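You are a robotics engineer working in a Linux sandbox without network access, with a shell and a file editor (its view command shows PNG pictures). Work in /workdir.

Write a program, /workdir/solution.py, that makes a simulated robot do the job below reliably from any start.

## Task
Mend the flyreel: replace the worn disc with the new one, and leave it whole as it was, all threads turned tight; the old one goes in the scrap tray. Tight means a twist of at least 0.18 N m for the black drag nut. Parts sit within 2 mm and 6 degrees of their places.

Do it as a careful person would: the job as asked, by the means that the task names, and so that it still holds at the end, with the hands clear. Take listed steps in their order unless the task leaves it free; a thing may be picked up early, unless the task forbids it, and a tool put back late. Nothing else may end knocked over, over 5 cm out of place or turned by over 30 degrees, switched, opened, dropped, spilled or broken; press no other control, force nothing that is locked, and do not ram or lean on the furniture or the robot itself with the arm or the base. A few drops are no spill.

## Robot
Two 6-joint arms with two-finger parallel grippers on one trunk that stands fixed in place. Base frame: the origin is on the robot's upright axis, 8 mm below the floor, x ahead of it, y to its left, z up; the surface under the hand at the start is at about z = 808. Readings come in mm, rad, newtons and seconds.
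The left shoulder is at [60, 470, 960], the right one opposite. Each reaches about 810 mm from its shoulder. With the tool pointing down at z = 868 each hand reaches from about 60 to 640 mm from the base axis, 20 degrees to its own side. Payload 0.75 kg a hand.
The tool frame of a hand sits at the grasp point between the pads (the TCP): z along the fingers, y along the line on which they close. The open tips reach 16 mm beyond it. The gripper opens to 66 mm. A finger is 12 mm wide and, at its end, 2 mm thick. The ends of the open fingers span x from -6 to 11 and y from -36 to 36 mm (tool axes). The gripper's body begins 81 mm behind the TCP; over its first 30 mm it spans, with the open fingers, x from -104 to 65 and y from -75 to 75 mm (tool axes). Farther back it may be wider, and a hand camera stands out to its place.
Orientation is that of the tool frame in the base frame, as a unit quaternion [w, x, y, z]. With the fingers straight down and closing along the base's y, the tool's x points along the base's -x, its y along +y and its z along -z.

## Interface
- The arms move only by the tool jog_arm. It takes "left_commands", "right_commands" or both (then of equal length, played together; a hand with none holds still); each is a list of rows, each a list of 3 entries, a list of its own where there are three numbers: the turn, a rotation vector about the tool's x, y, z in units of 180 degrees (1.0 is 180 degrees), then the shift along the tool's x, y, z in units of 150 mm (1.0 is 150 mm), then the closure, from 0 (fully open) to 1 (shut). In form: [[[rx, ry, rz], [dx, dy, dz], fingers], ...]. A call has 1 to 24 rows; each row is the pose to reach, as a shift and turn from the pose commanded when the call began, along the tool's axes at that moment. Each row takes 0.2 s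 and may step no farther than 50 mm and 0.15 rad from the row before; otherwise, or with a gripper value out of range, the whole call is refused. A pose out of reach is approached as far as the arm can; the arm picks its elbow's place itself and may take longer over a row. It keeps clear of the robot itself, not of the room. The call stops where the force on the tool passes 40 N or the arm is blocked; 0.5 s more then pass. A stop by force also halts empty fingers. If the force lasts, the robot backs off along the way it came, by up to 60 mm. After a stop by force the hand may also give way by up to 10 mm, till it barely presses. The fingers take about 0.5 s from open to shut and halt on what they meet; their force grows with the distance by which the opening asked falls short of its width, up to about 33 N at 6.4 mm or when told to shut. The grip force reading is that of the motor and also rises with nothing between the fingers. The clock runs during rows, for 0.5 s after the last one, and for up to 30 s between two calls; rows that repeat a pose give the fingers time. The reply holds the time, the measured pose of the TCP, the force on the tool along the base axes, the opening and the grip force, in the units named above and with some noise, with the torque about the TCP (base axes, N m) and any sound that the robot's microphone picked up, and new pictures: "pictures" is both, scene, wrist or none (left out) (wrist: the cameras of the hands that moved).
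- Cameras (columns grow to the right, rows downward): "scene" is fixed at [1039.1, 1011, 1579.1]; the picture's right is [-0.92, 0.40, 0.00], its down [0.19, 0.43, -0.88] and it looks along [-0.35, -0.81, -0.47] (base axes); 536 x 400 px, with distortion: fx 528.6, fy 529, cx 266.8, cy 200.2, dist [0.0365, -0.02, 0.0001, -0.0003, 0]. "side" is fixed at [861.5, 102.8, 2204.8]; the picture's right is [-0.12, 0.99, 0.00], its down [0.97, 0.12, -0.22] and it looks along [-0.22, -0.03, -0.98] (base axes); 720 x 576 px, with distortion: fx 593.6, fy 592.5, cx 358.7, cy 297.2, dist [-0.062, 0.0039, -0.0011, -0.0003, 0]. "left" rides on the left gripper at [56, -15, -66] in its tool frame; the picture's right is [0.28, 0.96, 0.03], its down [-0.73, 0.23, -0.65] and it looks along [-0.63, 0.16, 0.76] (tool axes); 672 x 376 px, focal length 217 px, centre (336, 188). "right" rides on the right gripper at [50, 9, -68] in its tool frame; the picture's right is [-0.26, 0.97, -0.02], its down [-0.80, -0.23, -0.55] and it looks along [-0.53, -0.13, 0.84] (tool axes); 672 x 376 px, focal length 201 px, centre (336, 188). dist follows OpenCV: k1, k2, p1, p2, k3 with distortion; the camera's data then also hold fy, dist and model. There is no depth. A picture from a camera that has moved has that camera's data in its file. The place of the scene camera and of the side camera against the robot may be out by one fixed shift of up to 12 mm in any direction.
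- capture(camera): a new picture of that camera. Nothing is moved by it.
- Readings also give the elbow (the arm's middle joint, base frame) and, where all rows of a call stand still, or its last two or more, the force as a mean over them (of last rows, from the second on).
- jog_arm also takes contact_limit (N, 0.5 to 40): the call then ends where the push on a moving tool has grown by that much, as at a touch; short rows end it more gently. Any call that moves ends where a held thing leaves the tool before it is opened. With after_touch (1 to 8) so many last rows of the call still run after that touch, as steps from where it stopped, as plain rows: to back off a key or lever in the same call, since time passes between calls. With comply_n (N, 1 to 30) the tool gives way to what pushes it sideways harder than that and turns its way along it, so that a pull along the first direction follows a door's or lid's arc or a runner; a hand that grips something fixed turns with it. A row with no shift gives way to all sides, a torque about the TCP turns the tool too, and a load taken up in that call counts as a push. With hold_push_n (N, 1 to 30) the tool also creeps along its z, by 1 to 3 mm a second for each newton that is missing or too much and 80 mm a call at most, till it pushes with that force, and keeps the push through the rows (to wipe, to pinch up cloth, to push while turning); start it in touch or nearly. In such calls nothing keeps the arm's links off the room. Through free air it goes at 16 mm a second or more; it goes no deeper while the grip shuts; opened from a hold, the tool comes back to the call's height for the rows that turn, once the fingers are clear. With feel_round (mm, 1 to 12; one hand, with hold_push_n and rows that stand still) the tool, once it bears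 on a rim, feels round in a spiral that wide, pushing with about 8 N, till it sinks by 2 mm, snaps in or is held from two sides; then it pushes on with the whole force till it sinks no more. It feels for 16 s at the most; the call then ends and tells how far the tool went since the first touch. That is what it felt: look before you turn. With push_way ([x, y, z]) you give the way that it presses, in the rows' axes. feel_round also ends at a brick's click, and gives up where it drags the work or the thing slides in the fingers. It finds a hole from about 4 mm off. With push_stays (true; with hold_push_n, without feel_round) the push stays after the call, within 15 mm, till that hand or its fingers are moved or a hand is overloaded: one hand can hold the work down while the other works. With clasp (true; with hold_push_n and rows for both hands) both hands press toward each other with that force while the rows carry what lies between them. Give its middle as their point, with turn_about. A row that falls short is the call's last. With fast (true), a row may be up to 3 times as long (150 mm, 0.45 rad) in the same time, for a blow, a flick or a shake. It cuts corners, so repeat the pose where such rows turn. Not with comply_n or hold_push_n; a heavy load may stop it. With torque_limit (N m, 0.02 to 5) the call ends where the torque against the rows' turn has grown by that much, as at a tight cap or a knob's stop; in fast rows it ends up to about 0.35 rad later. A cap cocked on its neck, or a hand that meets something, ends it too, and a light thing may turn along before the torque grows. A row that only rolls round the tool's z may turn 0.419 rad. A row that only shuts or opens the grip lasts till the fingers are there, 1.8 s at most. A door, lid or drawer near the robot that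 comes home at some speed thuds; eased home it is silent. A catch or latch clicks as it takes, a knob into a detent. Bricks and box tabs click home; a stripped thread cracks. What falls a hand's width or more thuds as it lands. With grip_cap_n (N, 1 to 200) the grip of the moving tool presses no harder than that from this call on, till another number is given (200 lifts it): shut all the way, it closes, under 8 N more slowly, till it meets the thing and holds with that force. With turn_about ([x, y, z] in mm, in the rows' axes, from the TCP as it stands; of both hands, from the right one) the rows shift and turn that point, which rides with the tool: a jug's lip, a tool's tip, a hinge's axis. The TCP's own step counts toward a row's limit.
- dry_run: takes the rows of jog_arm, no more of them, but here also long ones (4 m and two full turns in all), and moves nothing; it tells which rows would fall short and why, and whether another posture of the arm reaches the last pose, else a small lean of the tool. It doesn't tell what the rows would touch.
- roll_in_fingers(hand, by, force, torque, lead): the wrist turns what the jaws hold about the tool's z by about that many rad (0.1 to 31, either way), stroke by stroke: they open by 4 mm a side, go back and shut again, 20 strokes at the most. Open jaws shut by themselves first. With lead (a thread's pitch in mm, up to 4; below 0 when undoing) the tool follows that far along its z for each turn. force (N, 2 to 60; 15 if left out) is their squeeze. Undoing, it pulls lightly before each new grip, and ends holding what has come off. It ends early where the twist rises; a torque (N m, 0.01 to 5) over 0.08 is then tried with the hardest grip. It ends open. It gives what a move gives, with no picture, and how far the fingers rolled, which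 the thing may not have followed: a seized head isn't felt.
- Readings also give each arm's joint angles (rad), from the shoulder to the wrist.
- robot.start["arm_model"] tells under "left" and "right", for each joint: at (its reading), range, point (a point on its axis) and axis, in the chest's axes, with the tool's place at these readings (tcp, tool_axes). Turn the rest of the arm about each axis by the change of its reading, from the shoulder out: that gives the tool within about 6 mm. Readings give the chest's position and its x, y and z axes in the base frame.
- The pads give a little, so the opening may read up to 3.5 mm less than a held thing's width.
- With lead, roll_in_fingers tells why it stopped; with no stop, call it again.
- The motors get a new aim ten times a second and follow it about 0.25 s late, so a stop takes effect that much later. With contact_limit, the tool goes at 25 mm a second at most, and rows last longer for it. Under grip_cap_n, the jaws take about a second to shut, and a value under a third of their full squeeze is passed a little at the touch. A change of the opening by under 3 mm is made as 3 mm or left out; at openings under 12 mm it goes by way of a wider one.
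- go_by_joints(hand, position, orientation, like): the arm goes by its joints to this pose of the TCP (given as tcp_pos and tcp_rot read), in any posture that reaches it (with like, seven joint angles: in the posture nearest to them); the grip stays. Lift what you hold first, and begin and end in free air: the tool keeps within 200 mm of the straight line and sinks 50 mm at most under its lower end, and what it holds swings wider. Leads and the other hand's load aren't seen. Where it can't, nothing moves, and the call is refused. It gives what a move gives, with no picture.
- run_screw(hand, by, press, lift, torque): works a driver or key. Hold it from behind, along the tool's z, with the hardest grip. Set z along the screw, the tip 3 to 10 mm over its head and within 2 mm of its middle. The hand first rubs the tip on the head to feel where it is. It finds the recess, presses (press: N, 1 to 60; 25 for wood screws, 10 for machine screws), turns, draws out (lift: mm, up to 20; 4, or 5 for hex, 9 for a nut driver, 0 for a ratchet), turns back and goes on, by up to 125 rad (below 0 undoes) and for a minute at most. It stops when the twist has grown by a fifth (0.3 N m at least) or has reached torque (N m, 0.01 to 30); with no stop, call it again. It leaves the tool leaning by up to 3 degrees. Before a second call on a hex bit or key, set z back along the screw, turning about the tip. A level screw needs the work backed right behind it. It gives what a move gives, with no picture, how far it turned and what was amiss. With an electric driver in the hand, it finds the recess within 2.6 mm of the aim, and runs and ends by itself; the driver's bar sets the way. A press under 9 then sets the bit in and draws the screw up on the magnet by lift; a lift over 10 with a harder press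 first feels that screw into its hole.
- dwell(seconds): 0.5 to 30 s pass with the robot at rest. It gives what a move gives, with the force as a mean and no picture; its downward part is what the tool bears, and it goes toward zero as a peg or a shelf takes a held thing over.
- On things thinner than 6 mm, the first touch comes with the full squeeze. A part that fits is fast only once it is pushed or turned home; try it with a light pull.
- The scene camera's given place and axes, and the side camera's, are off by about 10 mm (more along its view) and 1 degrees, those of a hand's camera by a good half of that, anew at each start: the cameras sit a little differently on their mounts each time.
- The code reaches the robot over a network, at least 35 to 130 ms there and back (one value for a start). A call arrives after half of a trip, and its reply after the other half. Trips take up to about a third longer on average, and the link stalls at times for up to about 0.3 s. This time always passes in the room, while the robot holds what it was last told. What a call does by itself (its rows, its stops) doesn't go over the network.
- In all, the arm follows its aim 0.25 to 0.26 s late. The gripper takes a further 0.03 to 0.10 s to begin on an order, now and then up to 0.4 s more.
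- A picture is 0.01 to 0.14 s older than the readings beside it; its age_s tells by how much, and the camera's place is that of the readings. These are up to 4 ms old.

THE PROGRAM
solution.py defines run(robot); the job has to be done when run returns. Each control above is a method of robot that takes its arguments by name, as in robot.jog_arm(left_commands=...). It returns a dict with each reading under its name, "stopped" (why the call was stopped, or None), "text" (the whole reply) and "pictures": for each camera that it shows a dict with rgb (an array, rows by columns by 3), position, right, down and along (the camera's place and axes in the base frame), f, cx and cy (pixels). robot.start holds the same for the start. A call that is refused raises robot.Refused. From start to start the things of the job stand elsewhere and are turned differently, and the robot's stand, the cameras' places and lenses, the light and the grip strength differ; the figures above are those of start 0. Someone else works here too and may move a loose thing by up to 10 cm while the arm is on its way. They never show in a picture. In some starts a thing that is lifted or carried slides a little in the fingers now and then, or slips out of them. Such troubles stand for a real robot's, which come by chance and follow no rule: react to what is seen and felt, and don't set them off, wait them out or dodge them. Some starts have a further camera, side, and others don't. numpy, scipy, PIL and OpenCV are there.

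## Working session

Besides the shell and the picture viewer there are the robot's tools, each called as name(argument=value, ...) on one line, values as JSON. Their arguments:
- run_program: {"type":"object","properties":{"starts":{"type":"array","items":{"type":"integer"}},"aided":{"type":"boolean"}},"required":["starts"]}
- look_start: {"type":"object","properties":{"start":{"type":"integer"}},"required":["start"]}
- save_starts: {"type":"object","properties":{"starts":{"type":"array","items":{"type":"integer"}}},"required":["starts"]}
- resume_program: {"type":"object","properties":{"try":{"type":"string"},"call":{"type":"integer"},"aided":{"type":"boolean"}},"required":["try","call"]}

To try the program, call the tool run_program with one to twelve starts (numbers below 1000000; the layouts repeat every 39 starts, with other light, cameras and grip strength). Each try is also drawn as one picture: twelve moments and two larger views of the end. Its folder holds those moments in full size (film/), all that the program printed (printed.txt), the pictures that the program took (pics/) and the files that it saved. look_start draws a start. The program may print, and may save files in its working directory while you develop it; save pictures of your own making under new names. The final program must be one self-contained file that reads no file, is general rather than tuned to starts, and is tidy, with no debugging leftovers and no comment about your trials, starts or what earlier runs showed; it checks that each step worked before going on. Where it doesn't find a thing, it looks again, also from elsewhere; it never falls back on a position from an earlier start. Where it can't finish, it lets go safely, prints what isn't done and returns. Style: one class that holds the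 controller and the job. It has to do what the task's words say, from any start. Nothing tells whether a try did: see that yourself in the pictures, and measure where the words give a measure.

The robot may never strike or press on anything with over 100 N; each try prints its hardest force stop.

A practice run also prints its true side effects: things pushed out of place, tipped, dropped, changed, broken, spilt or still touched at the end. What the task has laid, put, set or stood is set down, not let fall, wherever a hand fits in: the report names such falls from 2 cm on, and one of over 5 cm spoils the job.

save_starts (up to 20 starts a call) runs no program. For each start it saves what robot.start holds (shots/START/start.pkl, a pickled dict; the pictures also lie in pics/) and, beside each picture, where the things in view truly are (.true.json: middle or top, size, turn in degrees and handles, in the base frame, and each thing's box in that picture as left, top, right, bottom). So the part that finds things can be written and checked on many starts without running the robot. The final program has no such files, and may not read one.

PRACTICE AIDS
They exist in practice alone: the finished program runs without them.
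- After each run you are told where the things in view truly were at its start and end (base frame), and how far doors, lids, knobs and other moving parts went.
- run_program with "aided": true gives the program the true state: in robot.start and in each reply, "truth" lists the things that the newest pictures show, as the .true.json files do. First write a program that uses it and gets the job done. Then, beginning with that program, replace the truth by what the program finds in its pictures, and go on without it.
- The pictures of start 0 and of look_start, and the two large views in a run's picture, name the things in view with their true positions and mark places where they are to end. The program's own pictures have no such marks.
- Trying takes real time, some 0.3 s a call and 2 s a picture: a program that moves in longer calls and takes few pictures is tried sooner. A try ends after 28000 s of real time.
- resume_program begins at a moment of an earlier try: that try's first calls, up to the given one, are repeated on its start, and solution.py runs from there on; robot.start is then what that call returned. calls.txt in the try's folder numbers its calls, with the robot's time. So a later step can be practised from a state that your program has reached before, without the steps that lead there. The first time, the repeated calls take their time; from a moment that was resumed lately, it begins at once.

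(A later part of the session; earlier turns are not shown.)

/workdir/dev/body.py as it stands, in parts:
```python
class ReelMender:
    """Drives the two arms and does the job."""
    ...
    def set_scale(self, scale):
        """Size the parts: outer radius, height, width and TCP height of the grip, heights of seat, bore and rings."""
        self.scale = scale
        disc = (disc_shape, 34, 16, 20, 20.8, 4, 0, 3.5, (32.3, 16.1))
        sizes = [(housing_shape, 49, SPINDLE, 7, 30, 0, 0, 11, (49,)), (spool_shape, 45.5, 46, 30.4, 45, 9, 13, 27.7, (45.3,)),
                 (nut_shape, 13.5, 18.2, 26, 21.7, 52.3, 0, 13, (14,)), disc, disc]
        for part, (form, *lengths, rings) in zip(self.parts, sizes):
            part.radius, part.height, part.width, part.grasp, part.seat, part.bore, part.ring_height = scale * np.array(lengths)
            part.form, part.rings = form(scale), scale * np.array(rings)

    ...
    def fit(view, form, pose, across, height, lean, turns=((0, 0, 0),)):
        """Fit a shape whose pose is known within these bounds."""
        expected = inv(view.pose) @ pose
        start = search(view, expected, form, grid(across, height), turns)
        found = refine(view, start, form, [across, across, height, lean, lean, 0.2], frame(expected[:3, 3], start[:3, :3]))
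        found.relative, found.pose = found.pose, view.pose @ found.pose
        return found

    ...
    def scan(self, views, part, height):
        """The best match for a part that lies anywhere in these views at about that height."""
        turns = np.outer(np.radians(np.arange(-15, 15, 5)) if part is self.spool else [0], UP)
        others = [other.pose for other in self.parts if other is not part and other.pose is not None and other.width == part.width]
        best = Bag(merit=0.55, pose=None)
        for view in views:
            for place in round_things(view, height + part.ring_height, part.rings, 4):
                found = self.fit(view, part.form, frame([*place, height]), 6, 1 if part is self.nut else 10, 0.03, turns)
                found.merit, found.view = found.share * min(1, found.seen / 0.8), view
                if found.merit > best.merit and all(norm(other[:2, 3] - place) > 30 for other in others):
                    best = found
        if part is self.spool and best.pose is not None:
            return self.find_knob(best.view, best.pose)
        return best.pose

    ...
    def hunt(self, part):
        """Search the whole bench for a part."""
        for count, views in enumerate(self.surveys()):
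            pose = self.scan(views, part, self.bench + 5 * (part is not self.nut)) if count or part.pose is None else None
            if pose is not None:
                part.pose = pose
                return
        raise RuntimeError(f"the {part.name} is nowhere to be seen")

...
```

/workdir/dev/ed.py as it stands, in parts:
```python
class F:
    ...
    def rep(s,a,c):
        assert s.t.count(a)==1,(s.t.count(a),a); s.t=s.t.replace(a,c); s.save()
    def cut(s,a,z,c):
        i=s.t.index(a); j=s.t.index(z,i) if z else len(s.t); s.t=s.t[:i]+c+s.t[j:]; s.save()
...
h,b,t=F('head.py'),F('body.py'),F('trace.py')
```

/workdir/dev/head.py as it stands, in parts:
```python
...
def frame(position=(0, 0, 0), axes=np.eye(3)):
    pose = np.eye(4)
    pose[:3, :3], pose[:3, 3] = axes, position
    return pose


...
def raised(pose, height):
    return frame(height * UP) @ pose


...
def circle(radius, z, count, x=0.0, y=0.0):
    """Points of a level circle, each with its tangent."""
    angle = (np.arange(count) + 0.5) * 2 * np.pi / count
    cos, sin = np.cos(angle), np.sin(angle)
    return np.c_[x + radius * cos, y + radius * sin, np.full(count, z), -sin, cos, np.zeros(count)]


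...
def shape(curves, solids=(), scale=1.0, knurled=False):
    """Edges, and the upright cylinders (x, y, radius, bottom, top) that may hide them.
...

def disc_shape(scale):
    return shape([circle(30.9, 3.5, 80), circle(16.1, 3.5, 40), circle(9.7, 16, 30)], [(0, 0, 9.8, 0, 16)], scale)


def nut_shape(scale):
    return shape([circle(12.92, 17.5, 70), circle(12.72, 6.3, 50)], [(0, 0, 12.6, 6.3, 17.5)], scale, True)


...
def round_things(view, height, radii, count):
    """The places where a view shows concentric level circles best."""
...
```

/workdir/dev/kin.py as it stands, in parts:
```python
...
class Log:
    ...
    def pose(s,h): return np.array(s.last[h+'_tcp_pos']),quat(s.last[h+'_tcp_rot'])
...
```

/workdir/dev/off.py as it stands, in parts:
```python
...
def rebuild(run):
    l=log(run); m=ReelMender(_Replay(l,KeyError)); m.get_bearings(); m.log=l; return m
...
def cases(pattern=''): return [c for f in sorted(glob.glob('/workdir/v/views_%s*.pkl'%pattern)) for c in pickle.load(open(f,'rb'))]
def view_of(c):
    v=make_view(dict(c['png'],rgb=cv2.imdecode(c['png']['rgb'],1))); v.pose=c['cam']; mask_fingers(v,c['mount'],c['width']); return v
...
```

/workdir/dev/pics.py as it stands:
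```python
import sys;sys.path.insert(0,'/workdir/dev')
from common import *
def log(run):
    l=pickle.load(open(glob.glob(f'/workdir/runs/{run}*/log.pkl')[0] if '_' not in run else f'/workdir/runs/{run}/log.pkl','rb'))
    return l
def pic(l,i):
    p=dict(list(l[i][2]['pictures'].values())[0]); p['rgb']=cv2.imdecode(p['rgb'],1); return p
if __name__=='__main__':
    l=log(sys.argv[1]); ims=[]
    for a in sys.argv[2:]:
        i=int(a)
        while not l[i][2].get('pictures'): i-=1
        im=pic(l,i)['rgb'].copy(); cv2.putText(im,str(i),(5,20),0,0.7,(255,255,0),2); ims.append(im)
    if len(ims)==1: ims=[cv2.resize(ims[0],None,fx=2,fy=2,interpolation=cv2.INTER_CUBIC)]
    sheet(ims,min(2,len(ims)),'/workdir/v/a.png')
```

```bash
cd /workdir; sed -n 431,900p dev/body.py; cat dev/dv2.py; cat dev/ed.py
```

```text
        wants = [(part, arms)]
        for other, target in zip(self.parts, ("reel", "bench", "bench", "tray", "reel")):
            if other is not part:
                room = np.minimum(room, norm(MAP - other.pose[:2, 3], axis=2) - max(other.radius, 25))
                needed = self.carriers(other, target)
                if len(needed) == 2 or target == "bench" and self.on_spindle(other):
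                    wants.append((other, needed))
        best = Bag(merit=-np.inf)
        for order in permutations(wants):
            left, total = room, 0
            for other, needed in order:
                spare = left - max(other.radius, 28)
                merit = np.interp(spare, [-50, 2, 16], [-5000, 0, 120]) - away
                for arm in needed:
                    lean = self.lean_for(arm, other, MAP) * (2 if other is self.nut else 1)
                    merit -= np.interp(lean, [0, 0.2, MOST_LEAN, 1], [0, 40, 130, 5000])
                    merit -= 10 * np.maximum(280 - norm(MAP - arm.shoulder[:2], axis=2), 0)
                cell = np.unravel_index(merit.argmax(), merit.shape)
                left, total = np.minimum(left, norm(MAP - MAP[cell], axis=2) - max(other.radius, 25)), total + merit[cell]
                if other is part:
                    place, clear = np.r_[MAP[cell], self.bench], spare[cell]
            if total > best.merit:
                best = Bag(merit=total, place=place, clear=clear)
        if best.clear < -5:
            raise InterruptedError(f"there is no room on the bench for the {part.name}")
        return best.place

    # ------------------------------------------------------------ handling

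    def grasp(self, arm, part, lean, roll=0.0):
        """From over a part, take it between the fingers."""
        self.grip(arm, part.width + 14)
        goal = posture(arm, apply(part.pose, (part.grasp + 6 * lean) * UP), lean, roll)
        self.move(arm, raised(goal, 20), 12)
        self.settle(arm, raised(goal, 20), 1.5, 4)
        if not self.measure(self.look(arm), part, 4):
            raise InterruptedError(f"the {part.name} is no longer under the hand")
        goal[:3, 3] = apply(part.pose, (part.grasp + 6 * lean) * UP)
        goal[:2, 3] -= 9 * goal[:2, 2]
        self.move(arm, goal, 6)
        self.shut_on(arm, part, goal)
        self.measure(self.look(arm), part, 3)
        arm.held, part.in_hand, part.fallen = part, inv(arm.pose) @ part.pose, False

    def shut_on(self, arm, part, goal):
        """Bring the open fingers to rest at a pose round a part, and shut them on it."""
        for _ in range(7):
            self.settle(arm, goal, 1.2, 1.7)
            self.steer(arm, [arm.joints])
            if norm(gap(arm.pose, goal)[:3] / [2.6, 2.6, 3.4]) > 1:
                continue
            self.grip(arm, 0)
            if abs(arm.width - part.width + 0.8) < 2.4 and abs(gap(arm.pose, goal)[2]) < 6:
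                part.in_hand = inv(arm.pose) @ part.pose
                part.in_hand[1, 3] = 0
                part.pose = arm.pose @ part.in_hand
                return
            empty = arm.width < part.width / 2
            self.grip(arm, max(arm.width, part.width) + 14)
            if empty:
                break
        raise InterruptedError(f"the fingers missed the {part.name}")

    def check_hold(self, arm):
        """See how the held part sits in the fingers by now; returns the view, with the part masked."""
        part, view = arm.held, self.look(arm)
        height, lean = (0.4, 0.005) if part is self.nut else (2, 0.02)
        found = self.fit(view, part.form, arm.pose @ part.in_hand, 1, height, lean)
        if found.share < 0.75:
            slid = self.fit(view, part.form, arm.pose @ part.in_hand, 7, 8, 0.1, np.outer(np.arange(-4, 5) * 0.08, part.in_hand[1, :3]))
            found = slid if slid.share > found.share + 0.1 else found
        if found.share < 0.45:
            raise InterruptedError(f"the {part.name} has slid in the fingers")
        part.in_hand = inv(arm.pose) @ found.pose
        return view

    @staticmethod
    def holding_at(arm, place):
        """The tool's pose that has the held part at a place, as upright as the arm's reach allows."""
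        hand = inv(arm.held.in_hand)
        hand = frame(axes=rot(-bearing(-hand[:, 0]) * UP)) @ hand
        for lean in np.arange(0, 0.3, 0.01):
            pose = frame(place, rot(bearing(place - arm.shoulder) * UP) @ rot([0, -lean, 0])) @ hand
            if stretch(arm, pose) < REACH + 13:
                break
        return pose

    def release(self, arm):
        part = arm.held
        part.pose = upright(arm.pose @ part.in_hand)
        self.grip(arm, part.width + 14)

    def set_down(self, arm, place):
        """Stand the held part at a place."""
        self.travel(arm, self.holding_at(arm, place + 40 * UP))
        self.check_hold(arm)
        self.settle(arm, self.holding_at(arm, place + 30 * UP), 2, 6)
        if self.lower(arm, self.holding_at(arm, place), 5) > 6:
            raise InterruptedError(f"something is in the way under the {arm.held.name}")
        self.release(arm)

    def lay_in_tray(self, arm):
        """Set the held disc into the tray, wherever that stands by now."""
        def past_disc(views):
            for view in views:
                rim = apply(inv(arm.mount) @ arm.held.in_hand, circle(arm.held.radius + 3, 0, 24)[:, :3])
                cv2.fillConvexPoly(view.clear, pixels(view, rim).round().astype(np.int32), 0)
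            return match_tray(views, self.bench, self.tray)

        for _ in range(3):
            self.travel(arm, self.holding_at(arm, self.tray[:3, 3] + 75 * UP))
            found = past_disc([self.check_hold(arm)])
            if found.share > 0.7 and found.seen > 0.08 and norm(gap(self.tray, found.pose)[:2]) < 9:
                self.tray = found.pose
                return self.set_down(arm, self.tray[:3, 3] + 4 * UP)
            found = past_disc(self.look_around(arm, self.tray[:3, 3]))
            if found.share > 0.6 and found.seen > 0.3:
                self.tray = found.pose
        raise InterruptedError("the scrap tray is not where it was")

    def draw_off(self, arm):
        """Slide the held part up the spindle in short steps that keep the reel in the middle of its jig."""
        part, clear = arm.held, SPINDLE * self.scale + 1
        for _ in range(10):
            height = (arm.pose @ part.in_hand - self.home)[2, 3]
            if height > clear:
                break
            self.move(arm, self.holding_at(arm, self.home[:3, 3] + min(height + 11, clear + 3) * UP), 4)

    def slide_down(self, arm, mouth):
        """Lower the held part from where its bore meets the spindle; False if it sticks on the way."""
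        part = arm.held
        if part is self.nut:
            place = mouth + (part.seat - SPINDLE * self.scale) * UP
            return self.lower(arm, self.holding_at(arm, place), 4) < 5 and self.is_caught()
        places = [mouth - 10 * UP] + [self.home[:3, 3] + (part.seat + height) * UP for height in (23 - part.bore, 0)]
        return all(self.lower(arm, self.holding_at(arm, place)) < 4 for place in places)

    def thread_on(self, arm):
        """Put the held part on the spindle, as far down as it goes without turning."""
        part, length = arm.held, SPINDLE * self.scale
        self.travel(arm, self.holding_at(arm, apply(self.reel.pose, (length + 12) * UP)))
        for miss in [np.zeros(3)] * 2 + list(circle(2.2, 0, 6)[:, :3]):
            view = self.check_hold(arm)
            if part is self.nut:
                self.sight_reel(view)
            mouth = apply(self.reel.pose, (length - part.bore) * UP) + miss
            over = self.holding_at(arm, mouth + 6 * UP)
            if tilt(over @ part.in_hand) > 0.05:
                break
            self.settle(arm, over, 0.8, 2.5)
            if self.slide_down(arm, mouth):
                return self.release(arm)
            self.draw_off(arm)
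        raise InterruptedError(f"the {part.name} does not go onto the spindle")

    def carry(self, part, target):
        """Take a part one leg of its way to the "bench", the "tray" or the "reel"."""
        arms = self.carriers(part, target)
        arm, target = arms[0], target if len(arms) == 1 else "bench"
        if target == "bench":
            self.survey(arm)
            goal = self.free_spot(part, arms)
        elif target == "reel":
            self.sight_reel(self.hover(arm, self.home[:3, 3] + 105 * UP))
            goal = self.home[:3, 3]
        else:
            goal = self.tray[:3, 3]
        if part is self.nut and self.on_spindle(part):
            self.unscrew()
        elif self.locate(arm, part):
            needed, easy = (self.lean_for(arm, part, [part.pose[:2, 3], goal[:2]], spare).max() for spare in (0, 25))
            self.grasp(arm, part, max(needed, min(easy, 0.25)))
            if self.on_spindle(part):
                self.draw_off(arm)
        else:
            return
        if target == "bench":
            self.set_down(arm, goal)
        elif target == "reel":
            self.thread_on(arm)
        else:
            self.lay_in_tray(arm)

    def bring(self, part, target):
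        """Carry a part till it is seen at its target."""
        for _ in range(8):
            if self.place_of(part) != target:
                self.carry(part, target)
            elif self.locate(self.busy, part) and self.place_of(part) == target:
                return
        raise InterruptedError(f"the {part.name} does not get to the {target}")

    def turn_spool(self):
        """Turn the crank knob back to where it was found."""
        arm = self.main
        for _ in range(3):
            if not self.locate(arm, self.spool):
                raise InterruptedError("the spool is not on the reel")
            angle = wrap(bearing(self.home[:, 0]) - bearing(self.spool.pose[:, 0]))
            if abs(angle) < 0.05:
                break
            self.grasp(arm, self.spool, least_lean(arm, apply(self.spool.pose, 65 * UP)))
            self.roll(arm, np.clip(angle, -2.5, 2.5), 0.2)
            self.release(arm)

    # ------------------------------------------------------------ the nut's thread

    def nut_height(self, view):
        height = self.gauge_nut(view)
        if np.isnan(height):
            self.locate(self.main, self.nut)
            raise InterruptedError("the drag nut was not seen on the spindle")
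        return height

    def nudge(self, angle, push=0.0):
        """Roll the wrist a little; returns the torque against that."""
        self.roll(self.main, angle, push=push)
        return -np.sign(angle) * self.reply[self.main.name + "_ft_torque"][2] - self.friction

    def is_caught(self):
        """Whether the gripped nut sits on the start of its thread, where it won't turn back."""
        caught = any(self.nudge(0.06) > 0.12 for _ in range(4))
        self.roll(self.main, -0.07)
        return caught

    def reach_nut(self):
        """Bring the open fingers down round the nut on the spindle."""
        arm = self.main
        self.nut_height(self.hover(arm, self.home[:3, 3] + 105 * UP))
        self.friction += np.mean([self.nudge(angle) for angle in (0.15, -0.15) * 3])
        self.grip(arm, self.nut.width + 14)
        place = apply(self.nut.pose, self.nut.grasp * UP)
        self.settle(arm, posture(arm, place + 20 * UP, least_lean(arm, place + 20 * UP)), 1.5, 4)
        self.settle(arm, posture(arm, place + 2 * UP, least_lean(arm, place, REACH + 8)), 2, 4)

    def grip_nut(self, roll):
        """With the open fingers round the nut, roll back, grip anew and bear down; returns the nut's height."""
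        arm = self.main
        if norm((arm.pose - self.nut.pose)[:2, 3]) > 5:
            self.reach_nut()
        self.roll(arm, roll - self.wrist(arm))
        height = self.nut_height(self.look(arm))
        place = np.r_[(self.nut.pose + self.home)[:2, 3] / 2, self.nut.pose[2, 3] + self.nut.grasp]
        goal = posture(arm, place, least_lean(arm, place, REACH + 8), roll + arm.offset[5] * self.spin(arm))
        self.shut_on(arm, self.nut, goal)
        self.move(arm, raised(goal, arm.pose[2, 3] - place[2] - 4), touch=True)
        return height

    def loosen(self):
        """Ease the gripped nut back in short steps; True once it turns lightly."""
        felt = [self.nudge(0.15)]
        for _ in range(6):
            felt.append(self.nudge(0.15))
            if max(felt[-2:]) < 0.1 or len(felt) > 3 and min(felt[-3:]) > 0.27:
                break
        return max(felt[-2:]) < 0.1

    def comes_off(self, level):
        """Pull the nut up from the level where it was gripped; True if that leaves the reel behind."""
        arm, floor = self.main, self.reel.pose[2, 3]
        goal = frame([*(self.home + arm.pose - arm.pose @ self.nut.in_hand)[:2, 3], level], arm.pose[:3, :3])
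        for lift in (6, 13, 17, 21):
            self.settle(arm, raised(goal, lift), 2, 2)
            self.sight_reel(self.look(arm))
            lifted = arm.pose[2, 3] - level - PITCH
            if self.reel.pose[2, 3] - floor > max(0.4 * lifted, 1.2):
                break
            if lifted > 10:
                return True
        self.lower(arm, raised(goal, PITCH))
        return False

    def unscrew(self):
        """Turn the nut, stroke by stroke, till it comes off in the fingers."""
        arm, height = self.main, 0
        self.reach_nut()
        for _ in range(14):
            before, height, level = height, self.grip_nut(-STROKE), arm.pose[2, 3]
            turns = self.loosen() if height < NUT_HOME + 1.2 else height < 51 or not self.is_caught()
            if turns:
                self.roll(arm, STROKE - self.wrist(arm), torque_limit=0.15)
            if height > (53.3 if turns and height > before + PITCH / 2 else 51) and self.comes_off(level):
                arm.held, self.nut.fallen = self.nut, False
                return
            self.grip(arm, self.nut.width + 14)
        raise InterruptedError("the drag nut does not come loose")

    def pull_tight(self):
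        """Turn the gripped nut on in short steps, pressing the reel into its jig; returns the torque reached."""
        angle, felt, firm = 0.1, np.zeros(2), 0
        while felt[-2:].mean() < TIGHT and firm < 8 and self.wrist(self.main) - angle > -STROKE:
            felt = np.r_[felt, self.nudge(-angle, 3 / firm if felt[-1] > 0.09 else 0)]
            angle = min(1.5 * angle, np.clip(1.2 * (TIGHT - felt[-1]), 0.06, 0.3))
            firm += felt[-1] > 0.09
        return (felt[1:] + felt[:-1]).max() / 2

    def tighten(self):
        """Run the nut down till a turn is left, and pull it tight."""
        arm, enough = self.main, TIGHT
        self.reach_nut()
        for _ in range(14):
            loose = 2 * np.pi * (self.grip_nut(STROKE) - NUT_HOME - 1) / PITCH
            if loose > 0:
                self.roll(arm, -min(loose, 2 * STROKE), torque_limit=0.15)
            felt = self.pull_tight()
            self.grip(arm, self.nut.width + 14)
            if felt > enough:
                if self.nut_height(self.hover(arm, self.home[:3, 3] + 105 * UP)) < NUT_HOME + 1.2:
                    return print(f"The drag nut is tight: {felt:.2f} N m.")
                self.bring(self.nut, "bench")
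                raise InterruptedError("the drag nut went on askew")
            if felt > 0.13:
                enough = max(enough - 0.02, TIGHT - 0.04)
        raise InterruptedError("the drag nut does not get tight")

    # ------------------------------------------------------------ the job

    def get_bearings(self):
        """Find the reel, calibrate both arms on it, and find the new disc and the tray."""
        self.spool.pose = None
        for arm in self.arms:
            self.survey(arm)
            arm.sightings = []
        self.hunt(self.spool)
        for arm in self.arms[::-1]:
            self.calibrate(arm)
        self.home = self.reel.pose = raised(self.spool.pose, -self.spool.seat)
        self.bench = self.home[2, 3] - JIG
        self.main = min(self.arms, key=lambda arm: norm(arm.shoulder - self.home[:3, 3]))
        self.nut.pose, self.worn.pose = raised(self.home, self.nut.seat), raised(self.home, self.worn.seat)
        self.hunt(self.new)
        self.hunt_tray()

    def fasten(self):
        self.bring(self.nut, "reel")
        self.tighten()

    def empty_hand(self):
        """Put down whatever the working hand holds, and open it."""
        arm = self.busy
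        if arm.held:
            try:
                place = self.free_spot(arm.held, [arm])
                self.travel(arm, self.holding_at(arm, place + 30 * UP))
                self.lower(arm, self.holding_at(arm, place), 5)
                self.release(arm)
            except InterruptedError as trouble:
                print(f"While putting a part aside: {trouble}")
        if arm.closure == 1 and arm.width > 5 and not arm.held:
            self.grip(arm, arm.width + 14)

    def persist(self, action, *arguments):
        """Do a step; after a trouble, begin it again with an empty hand."""
        for _ in range(6):
            try:
                return action(*arguments)
            except (InterruptedError, self.robot.Refused) as trouble:
                print(f"Trouble: {trouble}")
                self.empty_hand()
        raise RuntimeError("the same step went wrong again and again")

    def run(self):
        steps = [("find the things", self.get_bearings),
                 ("take the drag nut off", self.bring, self.nut, "bench"),
                 ("take the spool off", self.bring, self.spool, "bench"),
                 ("put the worn disc into the scrap tray", self.bring, self.worn, "tray"),
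                 ("put the new disc on", self.bring, self.new, "reel"),
                 ("put the spool back", self.bring, self.spool, "reel"),
                 ("turn the spool as it was", self.turn_spool),
                 ("put the drag nut back and tighten it", self.fasten)]
        try:
            while steps:
                self.persist(*steps[0][1:])
                steps.pop(0)
            print("The reel is mended.")
        except (RuntimeError, self.robot.Refused) as trouble:
            print(f"Given up: {trouble}. Not done: " + "; ".join(entry[0] for entry in steps))
        try:
            self.empty_hand()
            self.park(self.busy)
        except (InterruptedError, self.robot.Refused) as trouble:
            print(f"The hands are not clear: {trouble}")


def run(robot):
    ReelMender(robot).run()
from off import *
C=[c for c in cases('03') if 'disc' in c['name'] and c['share']>.4 and not (c['run']=='030_start7' and c['n']>300)]
V=[view_of(c) for c in C]
def multi(view, form, pose, across, height, lean, turns=((0,0,0),)):
    expected = inv(view.pose) @ pose; out=[]
    for z in (np.linspace(-height, height, 2 * int(height / 4) + 1) if height >= 4 else [0]):
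        start = search(view, expected, form, grid(across, 0)+z*UP, turns)
        out.append(refine(view, start, form, [across, across, height, lean, lean, 0.2], frame(expected[:3, 3], start[:3, :3])))
    f=max(out,key=lambda f:f.share); f.pose=view.pose@f.pose; return f
def test(name,mk,fit=ReelMender.fit):
    R={}
    for c,v in zip(C,V):
        a=list(c['args']); h=c['home']; onreel=norm((c['pose']-h)[:2,3])<9
        kind=c['name'][:3]+(' held' if c['caller']=='check_hold' else ' reel' if onreel else ' down')
        z0=h[2,3]+4*c['scale'] if onreel else h[2,3]-6
        if kind=='new down': a[0]=raised(a[0],z0+(c['n']%3)*3-a[0][2,3])
        f=fit(v,mk(c['scale']),*a)
        R.setdefault(kind,[]).append([f.share,f.pose[2,3]-(c['pose'][2,3] if 'held' in kind else z0)])
    print(name,' | '.join('%s %.2f/%.2f z %.1f+-%.1f'%(k,np.median(np.array(r)[:,0]),np.min(np.array(r)[:,0]),np.median(np.array(r)[:,1]),np.array(r)[:,1].std()) for k,r in sorted(R.items())))
def mk(a,b,c,d,rb=3.3): return lambda s: shape([circle(30.9,3.5,a),circle(16.1,3.5,b),circle(9.7,16,c)]+([circle(rb,16,d)] if d else []),[(0,0,9.8,0,16)],s)
test('base',mk(80,40,30,0)); test('multi',mk(80,40,30,0),multi)
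test('40/60/40',mk(40,60,40,0)); test('+bore',mk(40,60,40,14)); test('m+40/60/40',mk(40,60,40,0),multi); test('m+bore',mk(50,60,36,14),multi)
class F:
    def __init__(s,p): s.p='/workdir/dev/'+p; s.t=open(s.p).read()
    def rep(s,a,c):
        assert s.t.count(a)==1,(s.t.count(a),a); s.t=s.t.replace(a,c); s.save()
    def cut(s,a,z,c):
        i=s.t.index(a); j=s.t.index(z,i) if z else len(s.t); s.t=s.t[:i]+c+s.t[j:]; s.save()
    def save(s): open(s.p,'w').write(s.t)
h,b,t=F('head.py'),F('body.py'),F('trace.py')
```

```bash
cd /workdir/dev; cat > dv4.py <<'E'
from off import *
C=[c for c in cases('03') if 'disc' in c['name'] and c['share']>.4 and not (c['run']=='030_start7' and c['n']>300)]
V=[view_of(c) for c in C]
def test(name,mk,fit=ReelMender.fit):
    R={}
    for c,v in zip(C,V):
        a=list(c['args']); h=c['home']; onreel=norm((c['pose']-h)[:2,3])<9
        kind=c['name'][:3]+(' held' if c['caller']=='check_hold' else ' reel' if onreel else ' down')
        z0=h[2,3]+4*c['scale'] if onreel else h[2,3]-6
        if kind=='new down': a[0]=raised(a[0],z0+(c['n']%3)*3-a[0][2,3])
        f=fit(v,mk(c['scale'],'new' in c['name']),*a)
        R.setdefault(kind,[]).append([f.share,f.pose[2,3]-(c['pose'][2,3] if 'held' in kind else z0)])
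    print(name,' | '.join('%s %.2f/%.2f z %.1f+-%.1f'%(k,np.median(np.array(r)[:,0]),np.min(np.array(r)[:,0]),np.median(np.array(r)[:,1]),np.array(r)[:,1].std()) for k,r in sorted(R.items())))
def mk(a,b,c,d,sep=True):
    def f(s,new):
        z=(4.5 if new else 3.5) if sep else 4.0
        return shape([circle(30.9,z,a),circle(16.1,z,b),circle(9.55,16,c)]+([circle(4.1,16,d)] if d else []),[(0,0,9.7,0,16)],s)
    return f
test('80/40/30',mk(80,40,30,0))
test('50/50/36/14',mk(50,50,36,14)); test('40/60/40/14',mk(40,60,40,14)); test('40/60/40',mk(40,60,40,0))
test('one 50/50/36/14',mk(50,50,36,14,False)); test('one 40/60/40/14',mk(40,60,40,14,False))
E
time python dv4.py
```

```text
80/40/30 new down 0.83/0.46 z 1.6+-2.7 | new held 0.90/0.83 z -0.6+-0.3 | new reel 0.73/0.59 z 2.9+-1.5 | wor down 0.94/0.53 z 4.1+-3.1 | wor held 0.88/0.41 z 0.0+-0.1 | wor reel 0.84/0.60 z 0.8+-0.5
50/50/36/14 new down 0.86/0.51 z 1.1+-1.7 | new held 0.88/0.82 z -0.6+-0.3 | new reel 0.75/0.63 z 1.7+-0.9 | wor down 0.95/0.51 z 4.1+-2.3 | wor held 0.84/0.65 z -0.0+-0.4 | wor reel 0.80/0.53 z 0.8+-0.5
40/60/40/14 new down 0.88/0.41 z 0.9+-1.5 | new held 0.89/0.79 z -0.6+-0.3 | new reel 0.75/0.69 z 1.8+-0.5 | wor down 0.95/0.52 z 4.0+-2.1 | wor held 0.82/0.56 z -0.0+-1.2 | wor reel 0.80/0.45 z 0.8+-0.5
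40/60/40 new down 0.86/0.54 z 1.0+-1.5 | new held 0.92/0.80 z -0.5+-0.3 | new reel 0.76/0.71 z 1.8+-0.5 | wor down 0.94/0.48 z 4.0+-2.1 | wor held 0.80/0.46 z 0.0+-0.2 | wor reel 0.82/0.42 z 0.8+-0.5
one 50/50/36/14 new down 0.86/0.46 z 1.0+-2.1 | new held 0.88/0.78 z -0.7+-0.3 | new reel 0.74/0.59 z 2.2+-0.9 | wor down 0.93/0.56 z 3.7+-2.2 | wor held 0.83/0.60 z -0.0+-0.5 | wor reel 0.79/0.54 z 0.7+-0.6
one 40/60/40/14 new down 0.87/0.39 z 0.6+-1.4 | new held 0.89/0.78 z -0.7+-0.3 | new reel 0.76/0.69 z 2.1+-0.5 | wor down 0.94/0.52 z 3.7+-2.0 | wor held 0.81/0.54 z -0.0+-1.3 | wor reel 0.77/0.47 z 0.6+-0.6
real	0m24.513s
user	0m20.634s
sys	0m2.:00s
```

```bash
cd /workdir/dev; cat off.py; cat > dv5.py <<'E'
from off import *
C=[c for c in cases('03') if 'disc' in c['name'] and not (c['run']=='030_start7' and c['n']>300)]
def mk(a,b,c,d,sep=True):
    def f(s,new):
        z=(4.5 if new else 3.5) if sep else 4.0
        return shape([circle(30.9,z,a),circle(16.1,z,b),circle(9.55,16,c)]+([circle(4.1,16,d)] if d else []),[(0,0,9.7,0,16)],s)
    return f
for c in C:
    v=view_of(c); out=[]
    for m in (mk(50,50,36,14),mk(40,60,40,0),mk(45,55,40,12)):
        f=ReelMender.fit(v,m(c['scale'],'new' in c['name']),*c['args']); out.append(f)
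    if min(f.share for f in out)<0.62: print(c['run'],c['n'],c['name'],c['caller'],'old %.2f'%c['share'],[('%.2f'%f.share,np.round((f.pose-c['args'][0])[:3,3],1)) for f in out])
E
python dv5.py
```

```text
# offline: rebuild the calibrated controller from a run's log
import sys;sys.path.insert(0,'/workdir/dev')
from pics import log,pic,sheet,crop,glob,pickle
import io,contextlib
exec(open('/workdir/dev/head.py').read()+open('/workdir/dev/'+__import__('os').environ.get('BODY','body.py')).read())
exec(open('/workdir/dev/resume.py').read().split('def run(')[0])
np.set_printoptions(suppress=True,precision=2,linewidth=200)
def rebuild(run):
    l=log(run); m=ReelMender(_Replay(l,KeyError)); m.get_bearings(); m.log=l; return m
def view_at(m,i):
    l=m.log; m.read(next(x[2] for x in l[i::-1] if x[0]!='capture')); m.robot.n=i-1
    return m.look(m.arms[l[i][1]['camera']=='right'])
def draw(view,pose,form,r=45,z=4,colour=(0,255,0)):
    P=inv(view.pose)@pose; px=project(view,P,facing(P,form))[1]; c=(px.max(0)+px.min(0))/2
    im=crop(view.rgb,c,r,z)
    for p in px: cv2.circle(im,tuple(((p-c+r)*z*8).round().astype(int)),8,colour,-1,cv2.LINE_AA,3)
    return im
def cases(pattern=''): return [c for f in sorted(glob.glob('/workdir/v/views_%s*.pkl'%pattern)) for c in pickle.load(open(f,'rb'))]
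def view_of(c):
    v=make_view(dict(c['png'],rgb=cv2.imdecode(c['png']['rgb'],1))); v.pose=c['cam']; mask_fingers(v,c['mount'],c['width']); return v
def rectify(v,pose,z,xs,ys,k=4):
    g=np.stack(np.meshgrid(np.arange(*xs,1/k),np.arange(*ys,1/k),[z]),-1)[:,:,0]
    return sample(v.rgb,pixels(v,apply(inv(v.pose)@pose,g)))
030_start11 221 worn disc measure old 0.70 [('0.61', array([ 0.7, -0.4, -0.1])), ('0.60', array([ 0.7, -0.4, -0.1])), ('0.60', array([ 0.7, -0.4, -0. ]))]
030_start11 249 new disc measure old 0.59 [('0.62', array([  8.9,  -5.7, -11.5])), ('0.54', array([  9. ,  -5.8, -11.6])), ('0.58', array([  8.9,  -5.8, -11.3]))]
030_start12 264 new disc measure old 0.62 [('0.61', array([  7.7,  -6.7, -11. ])), ('0.63', array([  8. ,  -6.6, -11.7])), ('0.65', array([  8. ,  -6.6, -11.8]))]
030_start13 246 worn disc measure old 0.73 [('0.66', array([-0.3, -0.1,  0.5])), ('0.67', array([-0.3, -0.1,  0.5])), ('0.61', array([-0.3, -0.2,  0.6]))]
030_start13 300 new disc measure old 0.57 [('0.59', array([ 8.6, -6.7, -9.7])), ('0.76', array([ 11.4,  -5.8, -14.9])), ('0.61', array([  9.8,  -6.4, -11.4]))]
030_start14 295 new disc measure old 0.57 [('0.55', array([  9.2,  -6.5, -15.5])), ('0.39', array([ 5.4, -5.8, -8.8])), ('0.57', array([  8.9,  -6.7, -14.7]))]
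030_start2 233 worn disc check_hold old 0.73 [('0.74', array([ 0. ,  0.1, -0.5])), ('0.60', array([-0. ,  0.1, -0.3])), ('0.74', array([ 0. ,  0.1, -0.5]))]
030_start2 233 worn disc check_hold old 0.42 [('0.74', array([ 0.1,  0.1, -0.5])), ('0.46', array([-3.7,  2.1, -4.4])), ('0.39', array([-2.7,  0.6,  2.7]))]
030_start2 252 worn disc measure old 0.58 [('0.51', array([-3.6,  2.8, -6.8])), ('0.48', array([-3.1,  2.6, -7.3])), ('0.55', array([-3.2,  2.6, -7.5]))]
030_start2 262 new disc measure old 0.65 [('0.64', array([  9. ,  -1.8, -14.4])), ('0.61', array([  9.8,  -2.7, -15.4])), ('0.57', array([  9.4,  -1.6, -15.2]))]
030_start4 260 worn disc measure old 0.67 [('0.60', array([ 0.5,  0.3, -0. ])), ('0.62', array([0.5, 0.2, 0.3])), ('0.53', array([0.5, 0.3, 0. ]))]
030_start5 229 worn disc measure old 0.76 [('0.61', array([ 0.8, -0.9,  0.3])), ('0.66', array([ 0.9, -1. ,  0.6])), ('0.65', array([ 0.8, -1. ,  0.6]))]
030_start7 300 new disc check_hold old 0.38 [('0.12', array([-0.7,  0.1, -2.3])), ('0.16', array([-0.4, -0.4, -2. ])), ('0.11', array([-0.5, -0.2, -2.4]))]
030_start8 247 worn disc measure old 0.65 [('0.65', array([1. , 0.4, 0.1])), ('0.66', array([1. , 0.3, 0.2])), ('0.57', array([0.9, 0.4, 0.1]))]
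030_start8 277 new disc measure old 0.54 [('0.53', array([  4. , -11.1, -10.6])), ('0.46', array([  1.7, -10.7,  -5.9])), ('0.56', array([  4.9, -11. , -12.3]))]
030_start9 239 new disc measure old 0.56 [('0.37', array([ 11.2,  -2.1, -10.1])), ('0.39', array([10.9, -2.1, -9.5])), ('0.36', array([10.9, -2.3, -9.5]))]
033_start11 268 new disc measure old 0.62 [('0.59', array([  9.9,  -5.7, -12.3])), ('0.56', array([  9.9,  -6. , -12.4])), ('0.56', array([ 10.3,  -5.7, -13.2]))]
033_start11 280 new disc measure old 0.58 [('0.61', array([ 2.2,  0.4, -5. ])), ('0.69', array([ 2.7,  0.6, -6.1])), ('0.63', array([ 2.5,  0.5, -5.9]))]
033_start11 290 new disc check_hold old 0.27 [('0.17', array([-0.6, -0.3, -1.6])), ('0.21', array([-0.7, -0.3, -1.3])), ('0.21', array([-0.6, -0.2, -1.5]))]
033_start14 302 new disc measure old 0.65 [('0.55', array([  9.4,  -7. , -15. ])), ('0.54', array([  9.6,  -6.6, -15.6])), ('0.49', array([  9.2,  -6.7, -14.9]))]
033_start23 253 new disc measure old 0.65 [('0.60', array([  6.1,  -5.2, -14. ])), ('0.61', array([  5.7,  -4.9, -13.1])), ('0.62', array([  6.3,  -5.1, -14.5]))]
033_start24 204 worn disc measure old 0.70 [('0.62', array([ 0.5, -0.5,  0. ])), ('0.59', array([ 0.5, -0.4,  0.2])), ('0.58', array([ 0.5, -0.4,  0.1]))]
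033_start26 208 worn disc measure old 0.73 [('0.61', array([ 0.5, -1. ,  1. ])), ('0.68', array([ 0.5, -1. ,  0.9])), ('0.61', array([ 0.5, -1. ,  0.9]))]
033_start26 235 new disc measure old 0.60 [('0.59', array([  9.9,  -3.8, -10.4])), ('0.61', array([  9.6,  -3.5, -10.4])), ('0.63', array([ 10.1,  -3.6, -10.9]))]
033_start27 222 worn disc measure old 0.68 [('0.61', array([ 1. , -0.7,  0.1])), ('0.64', array([ 0.9, -0.8,  0.6])), ('0.64', array([ 0.9, -0.7,  0.2]))]
033_start33 235 worn disc measure old 0.59 [('0.53', array([ 0.2, -0.2, -0.1])), ('0.42', array([ 0.1, -0.2,  0. ])), ('0.48', array([ 0.3, -0.2, -0.2]))]
033_start38 256 worn disc measure old 0.68 [('0.63', array([ 0.5,  0. , -0.3])), ('0.57', array([ 0.4,  0. , -0.3])), ('0.63', array([ 0.3,  0.1, -0.1]))]
033_start38 265 worn disc check_hold old 0.71 [('0.65', array([-0.3, -0.1,  0.6])), ('0.60', array([-0.2, -0. ,  0.5])), ('0.63', array([-0.3, -0.1,  0.6]))]
033_start38 277 worn disc measure old 0.60 [('0.62', array([-1.5,  1.6,  2.9])), ('0.97', array([-0.8,  0.6, -0.7])), ('0.99', array([-0.8,  0.6, -0.7]))]
```

```bash
cd /workdir/dev; python - <<'E'
from ed import *
h.cut("def disc_shape(scale):","def nut_shape",'''def disc_shape(scale, cork=4.5):
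    curves = [circle(30.9, cork, 50), circle(16.1, cork, 50), circle(9.55, 16, 36), circle(4.1, 16, 14)]
    return shape(curves, [(0, 0, 9.7, 0, 16)], scale)


def worn_shape(scale):
    return disc_shape(scale, 3.5)


''')
b.rep("""        disc = (disc_shape, 34, 16, 20, 20.8, 4, 0, 3.5, (32.3, 16.1))
""","""        disc = (34, 16, 20, 20.8, 4, 0, 4, (32.3, 16.1))
""")
b.rep("(14,)), disc, disc]","(14,)), (worn_shape, *disc), (disc_shape, *disc)]")
E
cat > dv6.py <<'E'
from off import *
import re
for run in sorted(glob.glob('/workdir/runs/033_start*')):
    run=run.split('/')[-1]
    if not run.split('start')[1].isdigit(): continue
    m=rebuild(run); V=m.arms[0].views+m.arms[1].views
    last=[c for c in cases(run+'.') or cases(run) if c['run']==run and c['name']=='new disc' and c['caller']=='measure' and c['args'][1]==3]
    p=m.new.pose[:3,3].copy(); m.new.pose=None
    print(run,p-last[0]['pose'][:3,3] if last else None,'z over bench %.1f'%(p[2]-m.bench))
E
time python dv6.py
```

```text
033_start11 [-1.26 -0.4  -0.65] z over bench 1.5
033_start14 [ 0.59 -0.98 -2.08] z over bench -0.4
033_start20 [ 0.02 -0.19 -1.38] z over bench -1.1
033_start21 [-5.46  0.31  1.72] z over bench 4.0
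033_start22 [-8.4   0.19  6.83] z over bench 8.9
033_start23 [-3.12  1.18  2.91] z over bench 3.3
033_start24 [-5.79  2.87  6.94] z over bench 8.0
033_start25 [-8.22  1.49 13.17] z over bench 13.5
033_start26 [-11.68   3.9   13.98] z over bench 15.9
033_start27 [-9.75 -0.87  7.25] z over bench 9.1
033_start33 [-6.86  1.08 13.8 ] z over bench 15.1
033_start38 [-4.58  4.16 10.48] z over bench 11.8
real	1m30.581s
user	1m57.615s
sys	0m2.662s
```

```bash
cd /workdir/dev; python - <<'E'
from ed import *
b.rep("1 if part is self.nut else 10, 0.03, turns)","10 if part is self.spool else 1, 0.03, turns)")
b.rep("self.bench + 5 * (part is not self.nut))","self.bench + 5 * (part is self.spool))")
E
cat > dv7.py <<'E'
from off import *
import re
S=[]
for run in sorted(glob.glob('/workdir/runs/03[03]_start*')):
    run=run.split('/')[-1]
    if not run.split('start')[1].isdigit(): continue
    try: m=rebuild(run)
    except Exception as e: print(run,'no',repr(e)[:50]); continue
    V=m.arms[0].views+m.arms[1].views
    last=[c for c in cases(run) if c['run']==run and c['name']=='new disc' and c['caller']=='measure' and c['args'][1]==3]
    p=m.new.pose[:3,3].copy()
    mer=[]
    for view in V:
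        for place in round_things(view, m.bench + m.new.ring_height, m.new.rings, 4):
            f=m.fit(view,m.new.form,frame([*place,m.bench]),6,1,0.03)
            mer.append((f.share*min(1,f.seen/.8),norm(place-p[:2])<15))
    print(run,p-last[0]['pose'][:3,3] if last else None,'z over bench %.1f'%(p[2]-m.bench),'true',np.round(sorted([a for a,b in mer if b])[::-1],2),'false %.2f'%max([a for a,b in mer if not b]))
E
time python dv7.py
```

```text
030_start10 [ 1.79 -0.81  0.59] z over bench 0.4 true [0.83 0.81 0.8  0.78 0.71] false 0.38
030_start11 [-1.7  -1.4  -1.79] z over bench 0.1 true [0.88 0.86 0.73 0.73 0.69] false 0.39
030_start12 [ 2.66 -2.74 -1.56] z over bench 0.1 true [0.86 0.8  0.72 0.68 0.65] false 0.41
030_start13 [ 0.49 -0.9  -1.4 ] z over bench 0.3 true [0.79 0.73 0.7  0.67 0.58] false 0.42
030_start14 [-0.27 -1.17 -1.91] z over bench -0.2 true [0.91 0.62 0.54 0.53 0.26] false 0.44
030_start2 [-0.72  0.07 -2.63] z over bench 0.1 true [0.86 0.76 0.73 0.71 0.71] false 0.38
030_start4 [ 0.9   1.92 -0.82] z over bench 0.3 true [0.87 0.77 0.73 0.73] false 0.41
030_start5 [-0.71 -2.75 -0.92] z over bench -0.2 true [0.87 0.82 0.78] false 0.41
030_start6 [ 0.64  1.07 -1.23] z over bench 0.2 true [0.85 0.82 0.78] false 0.42
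030_start7 [ 3.12 -3.25 -1.49] z over bench -0.2 true [0.93 0.71 0.69] false 0.42
030_start8 [-2.63  0.65 -1.61] z over bench -0.1 true [0.87 0.75 0.75 0.54] false 0.37
030_start9 [-0.94 -3.48 -2.31] z over bench 0.1 true [0.81 0.65 0.57 0.5 ] false 0.44
033_start11 [-0.77 -1.73 -2.12] z over bench 0.0 true [0.91 0.83 0.8  0.67 0.67] false 0.42
033_start14 [ 0.53 -0.83 -1.95] z over bench -0.3 true [0.9  0.65 0.61 0.49 0.25] false 0.47
033_start20 [-0.04  0.3  -0.42] z over bench -0.2 true [0.84 0.78 0.69 0.68] false 0.42
033_start21 [-3.33 -3.71 -2.27] z over bench 0.0 true [0.9  0.87 0.79 0.77 0.56] false 0.40
033_start22 [ 1.58 -0.01 -1.73] z over bench 0.3 true [0.83 0.8  0.76 0.73 0.58] false 0.37
033_start23 [-1.85 -2.08 -0.17] z over bench 0.3 true [0.82 0.69 0.69] false 0.46
033_start24 [ 0.29  1.15 -0.98] z over bench 0.1 true [0.81 0.76 0.71 0.65 0.29] false 0.43
033_start25 [ 0.73 -0.51 -0.36] z over bench -0.0 true [0.84 0.76 0.61 0.57 0.29 0.26] false 0.44
033_start26 [ 0.05 -0.27 -1.99] z over bench -0.0 true [0.74 0.67 0.64 0.6 ] false 0.46
033_start27 [-1.51  0.13 -1.66] z over bench 0.2 true [0.86 0.76 0.76 0.74 0.67] false 0.41
033_start33 [ 0.84 -2.69 -0.96] z over bench 0.3 true [0.89 0.73 0.73 0.7 ] false 0.45
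033_start38 [ 0.88  0.57 -2.34] z over bench -1.0 true [0.87 0.82 0.74 0.74 0.71] false 0.49
real	3m5.839s
user	3m58.743s
sys	0m5.037s
```

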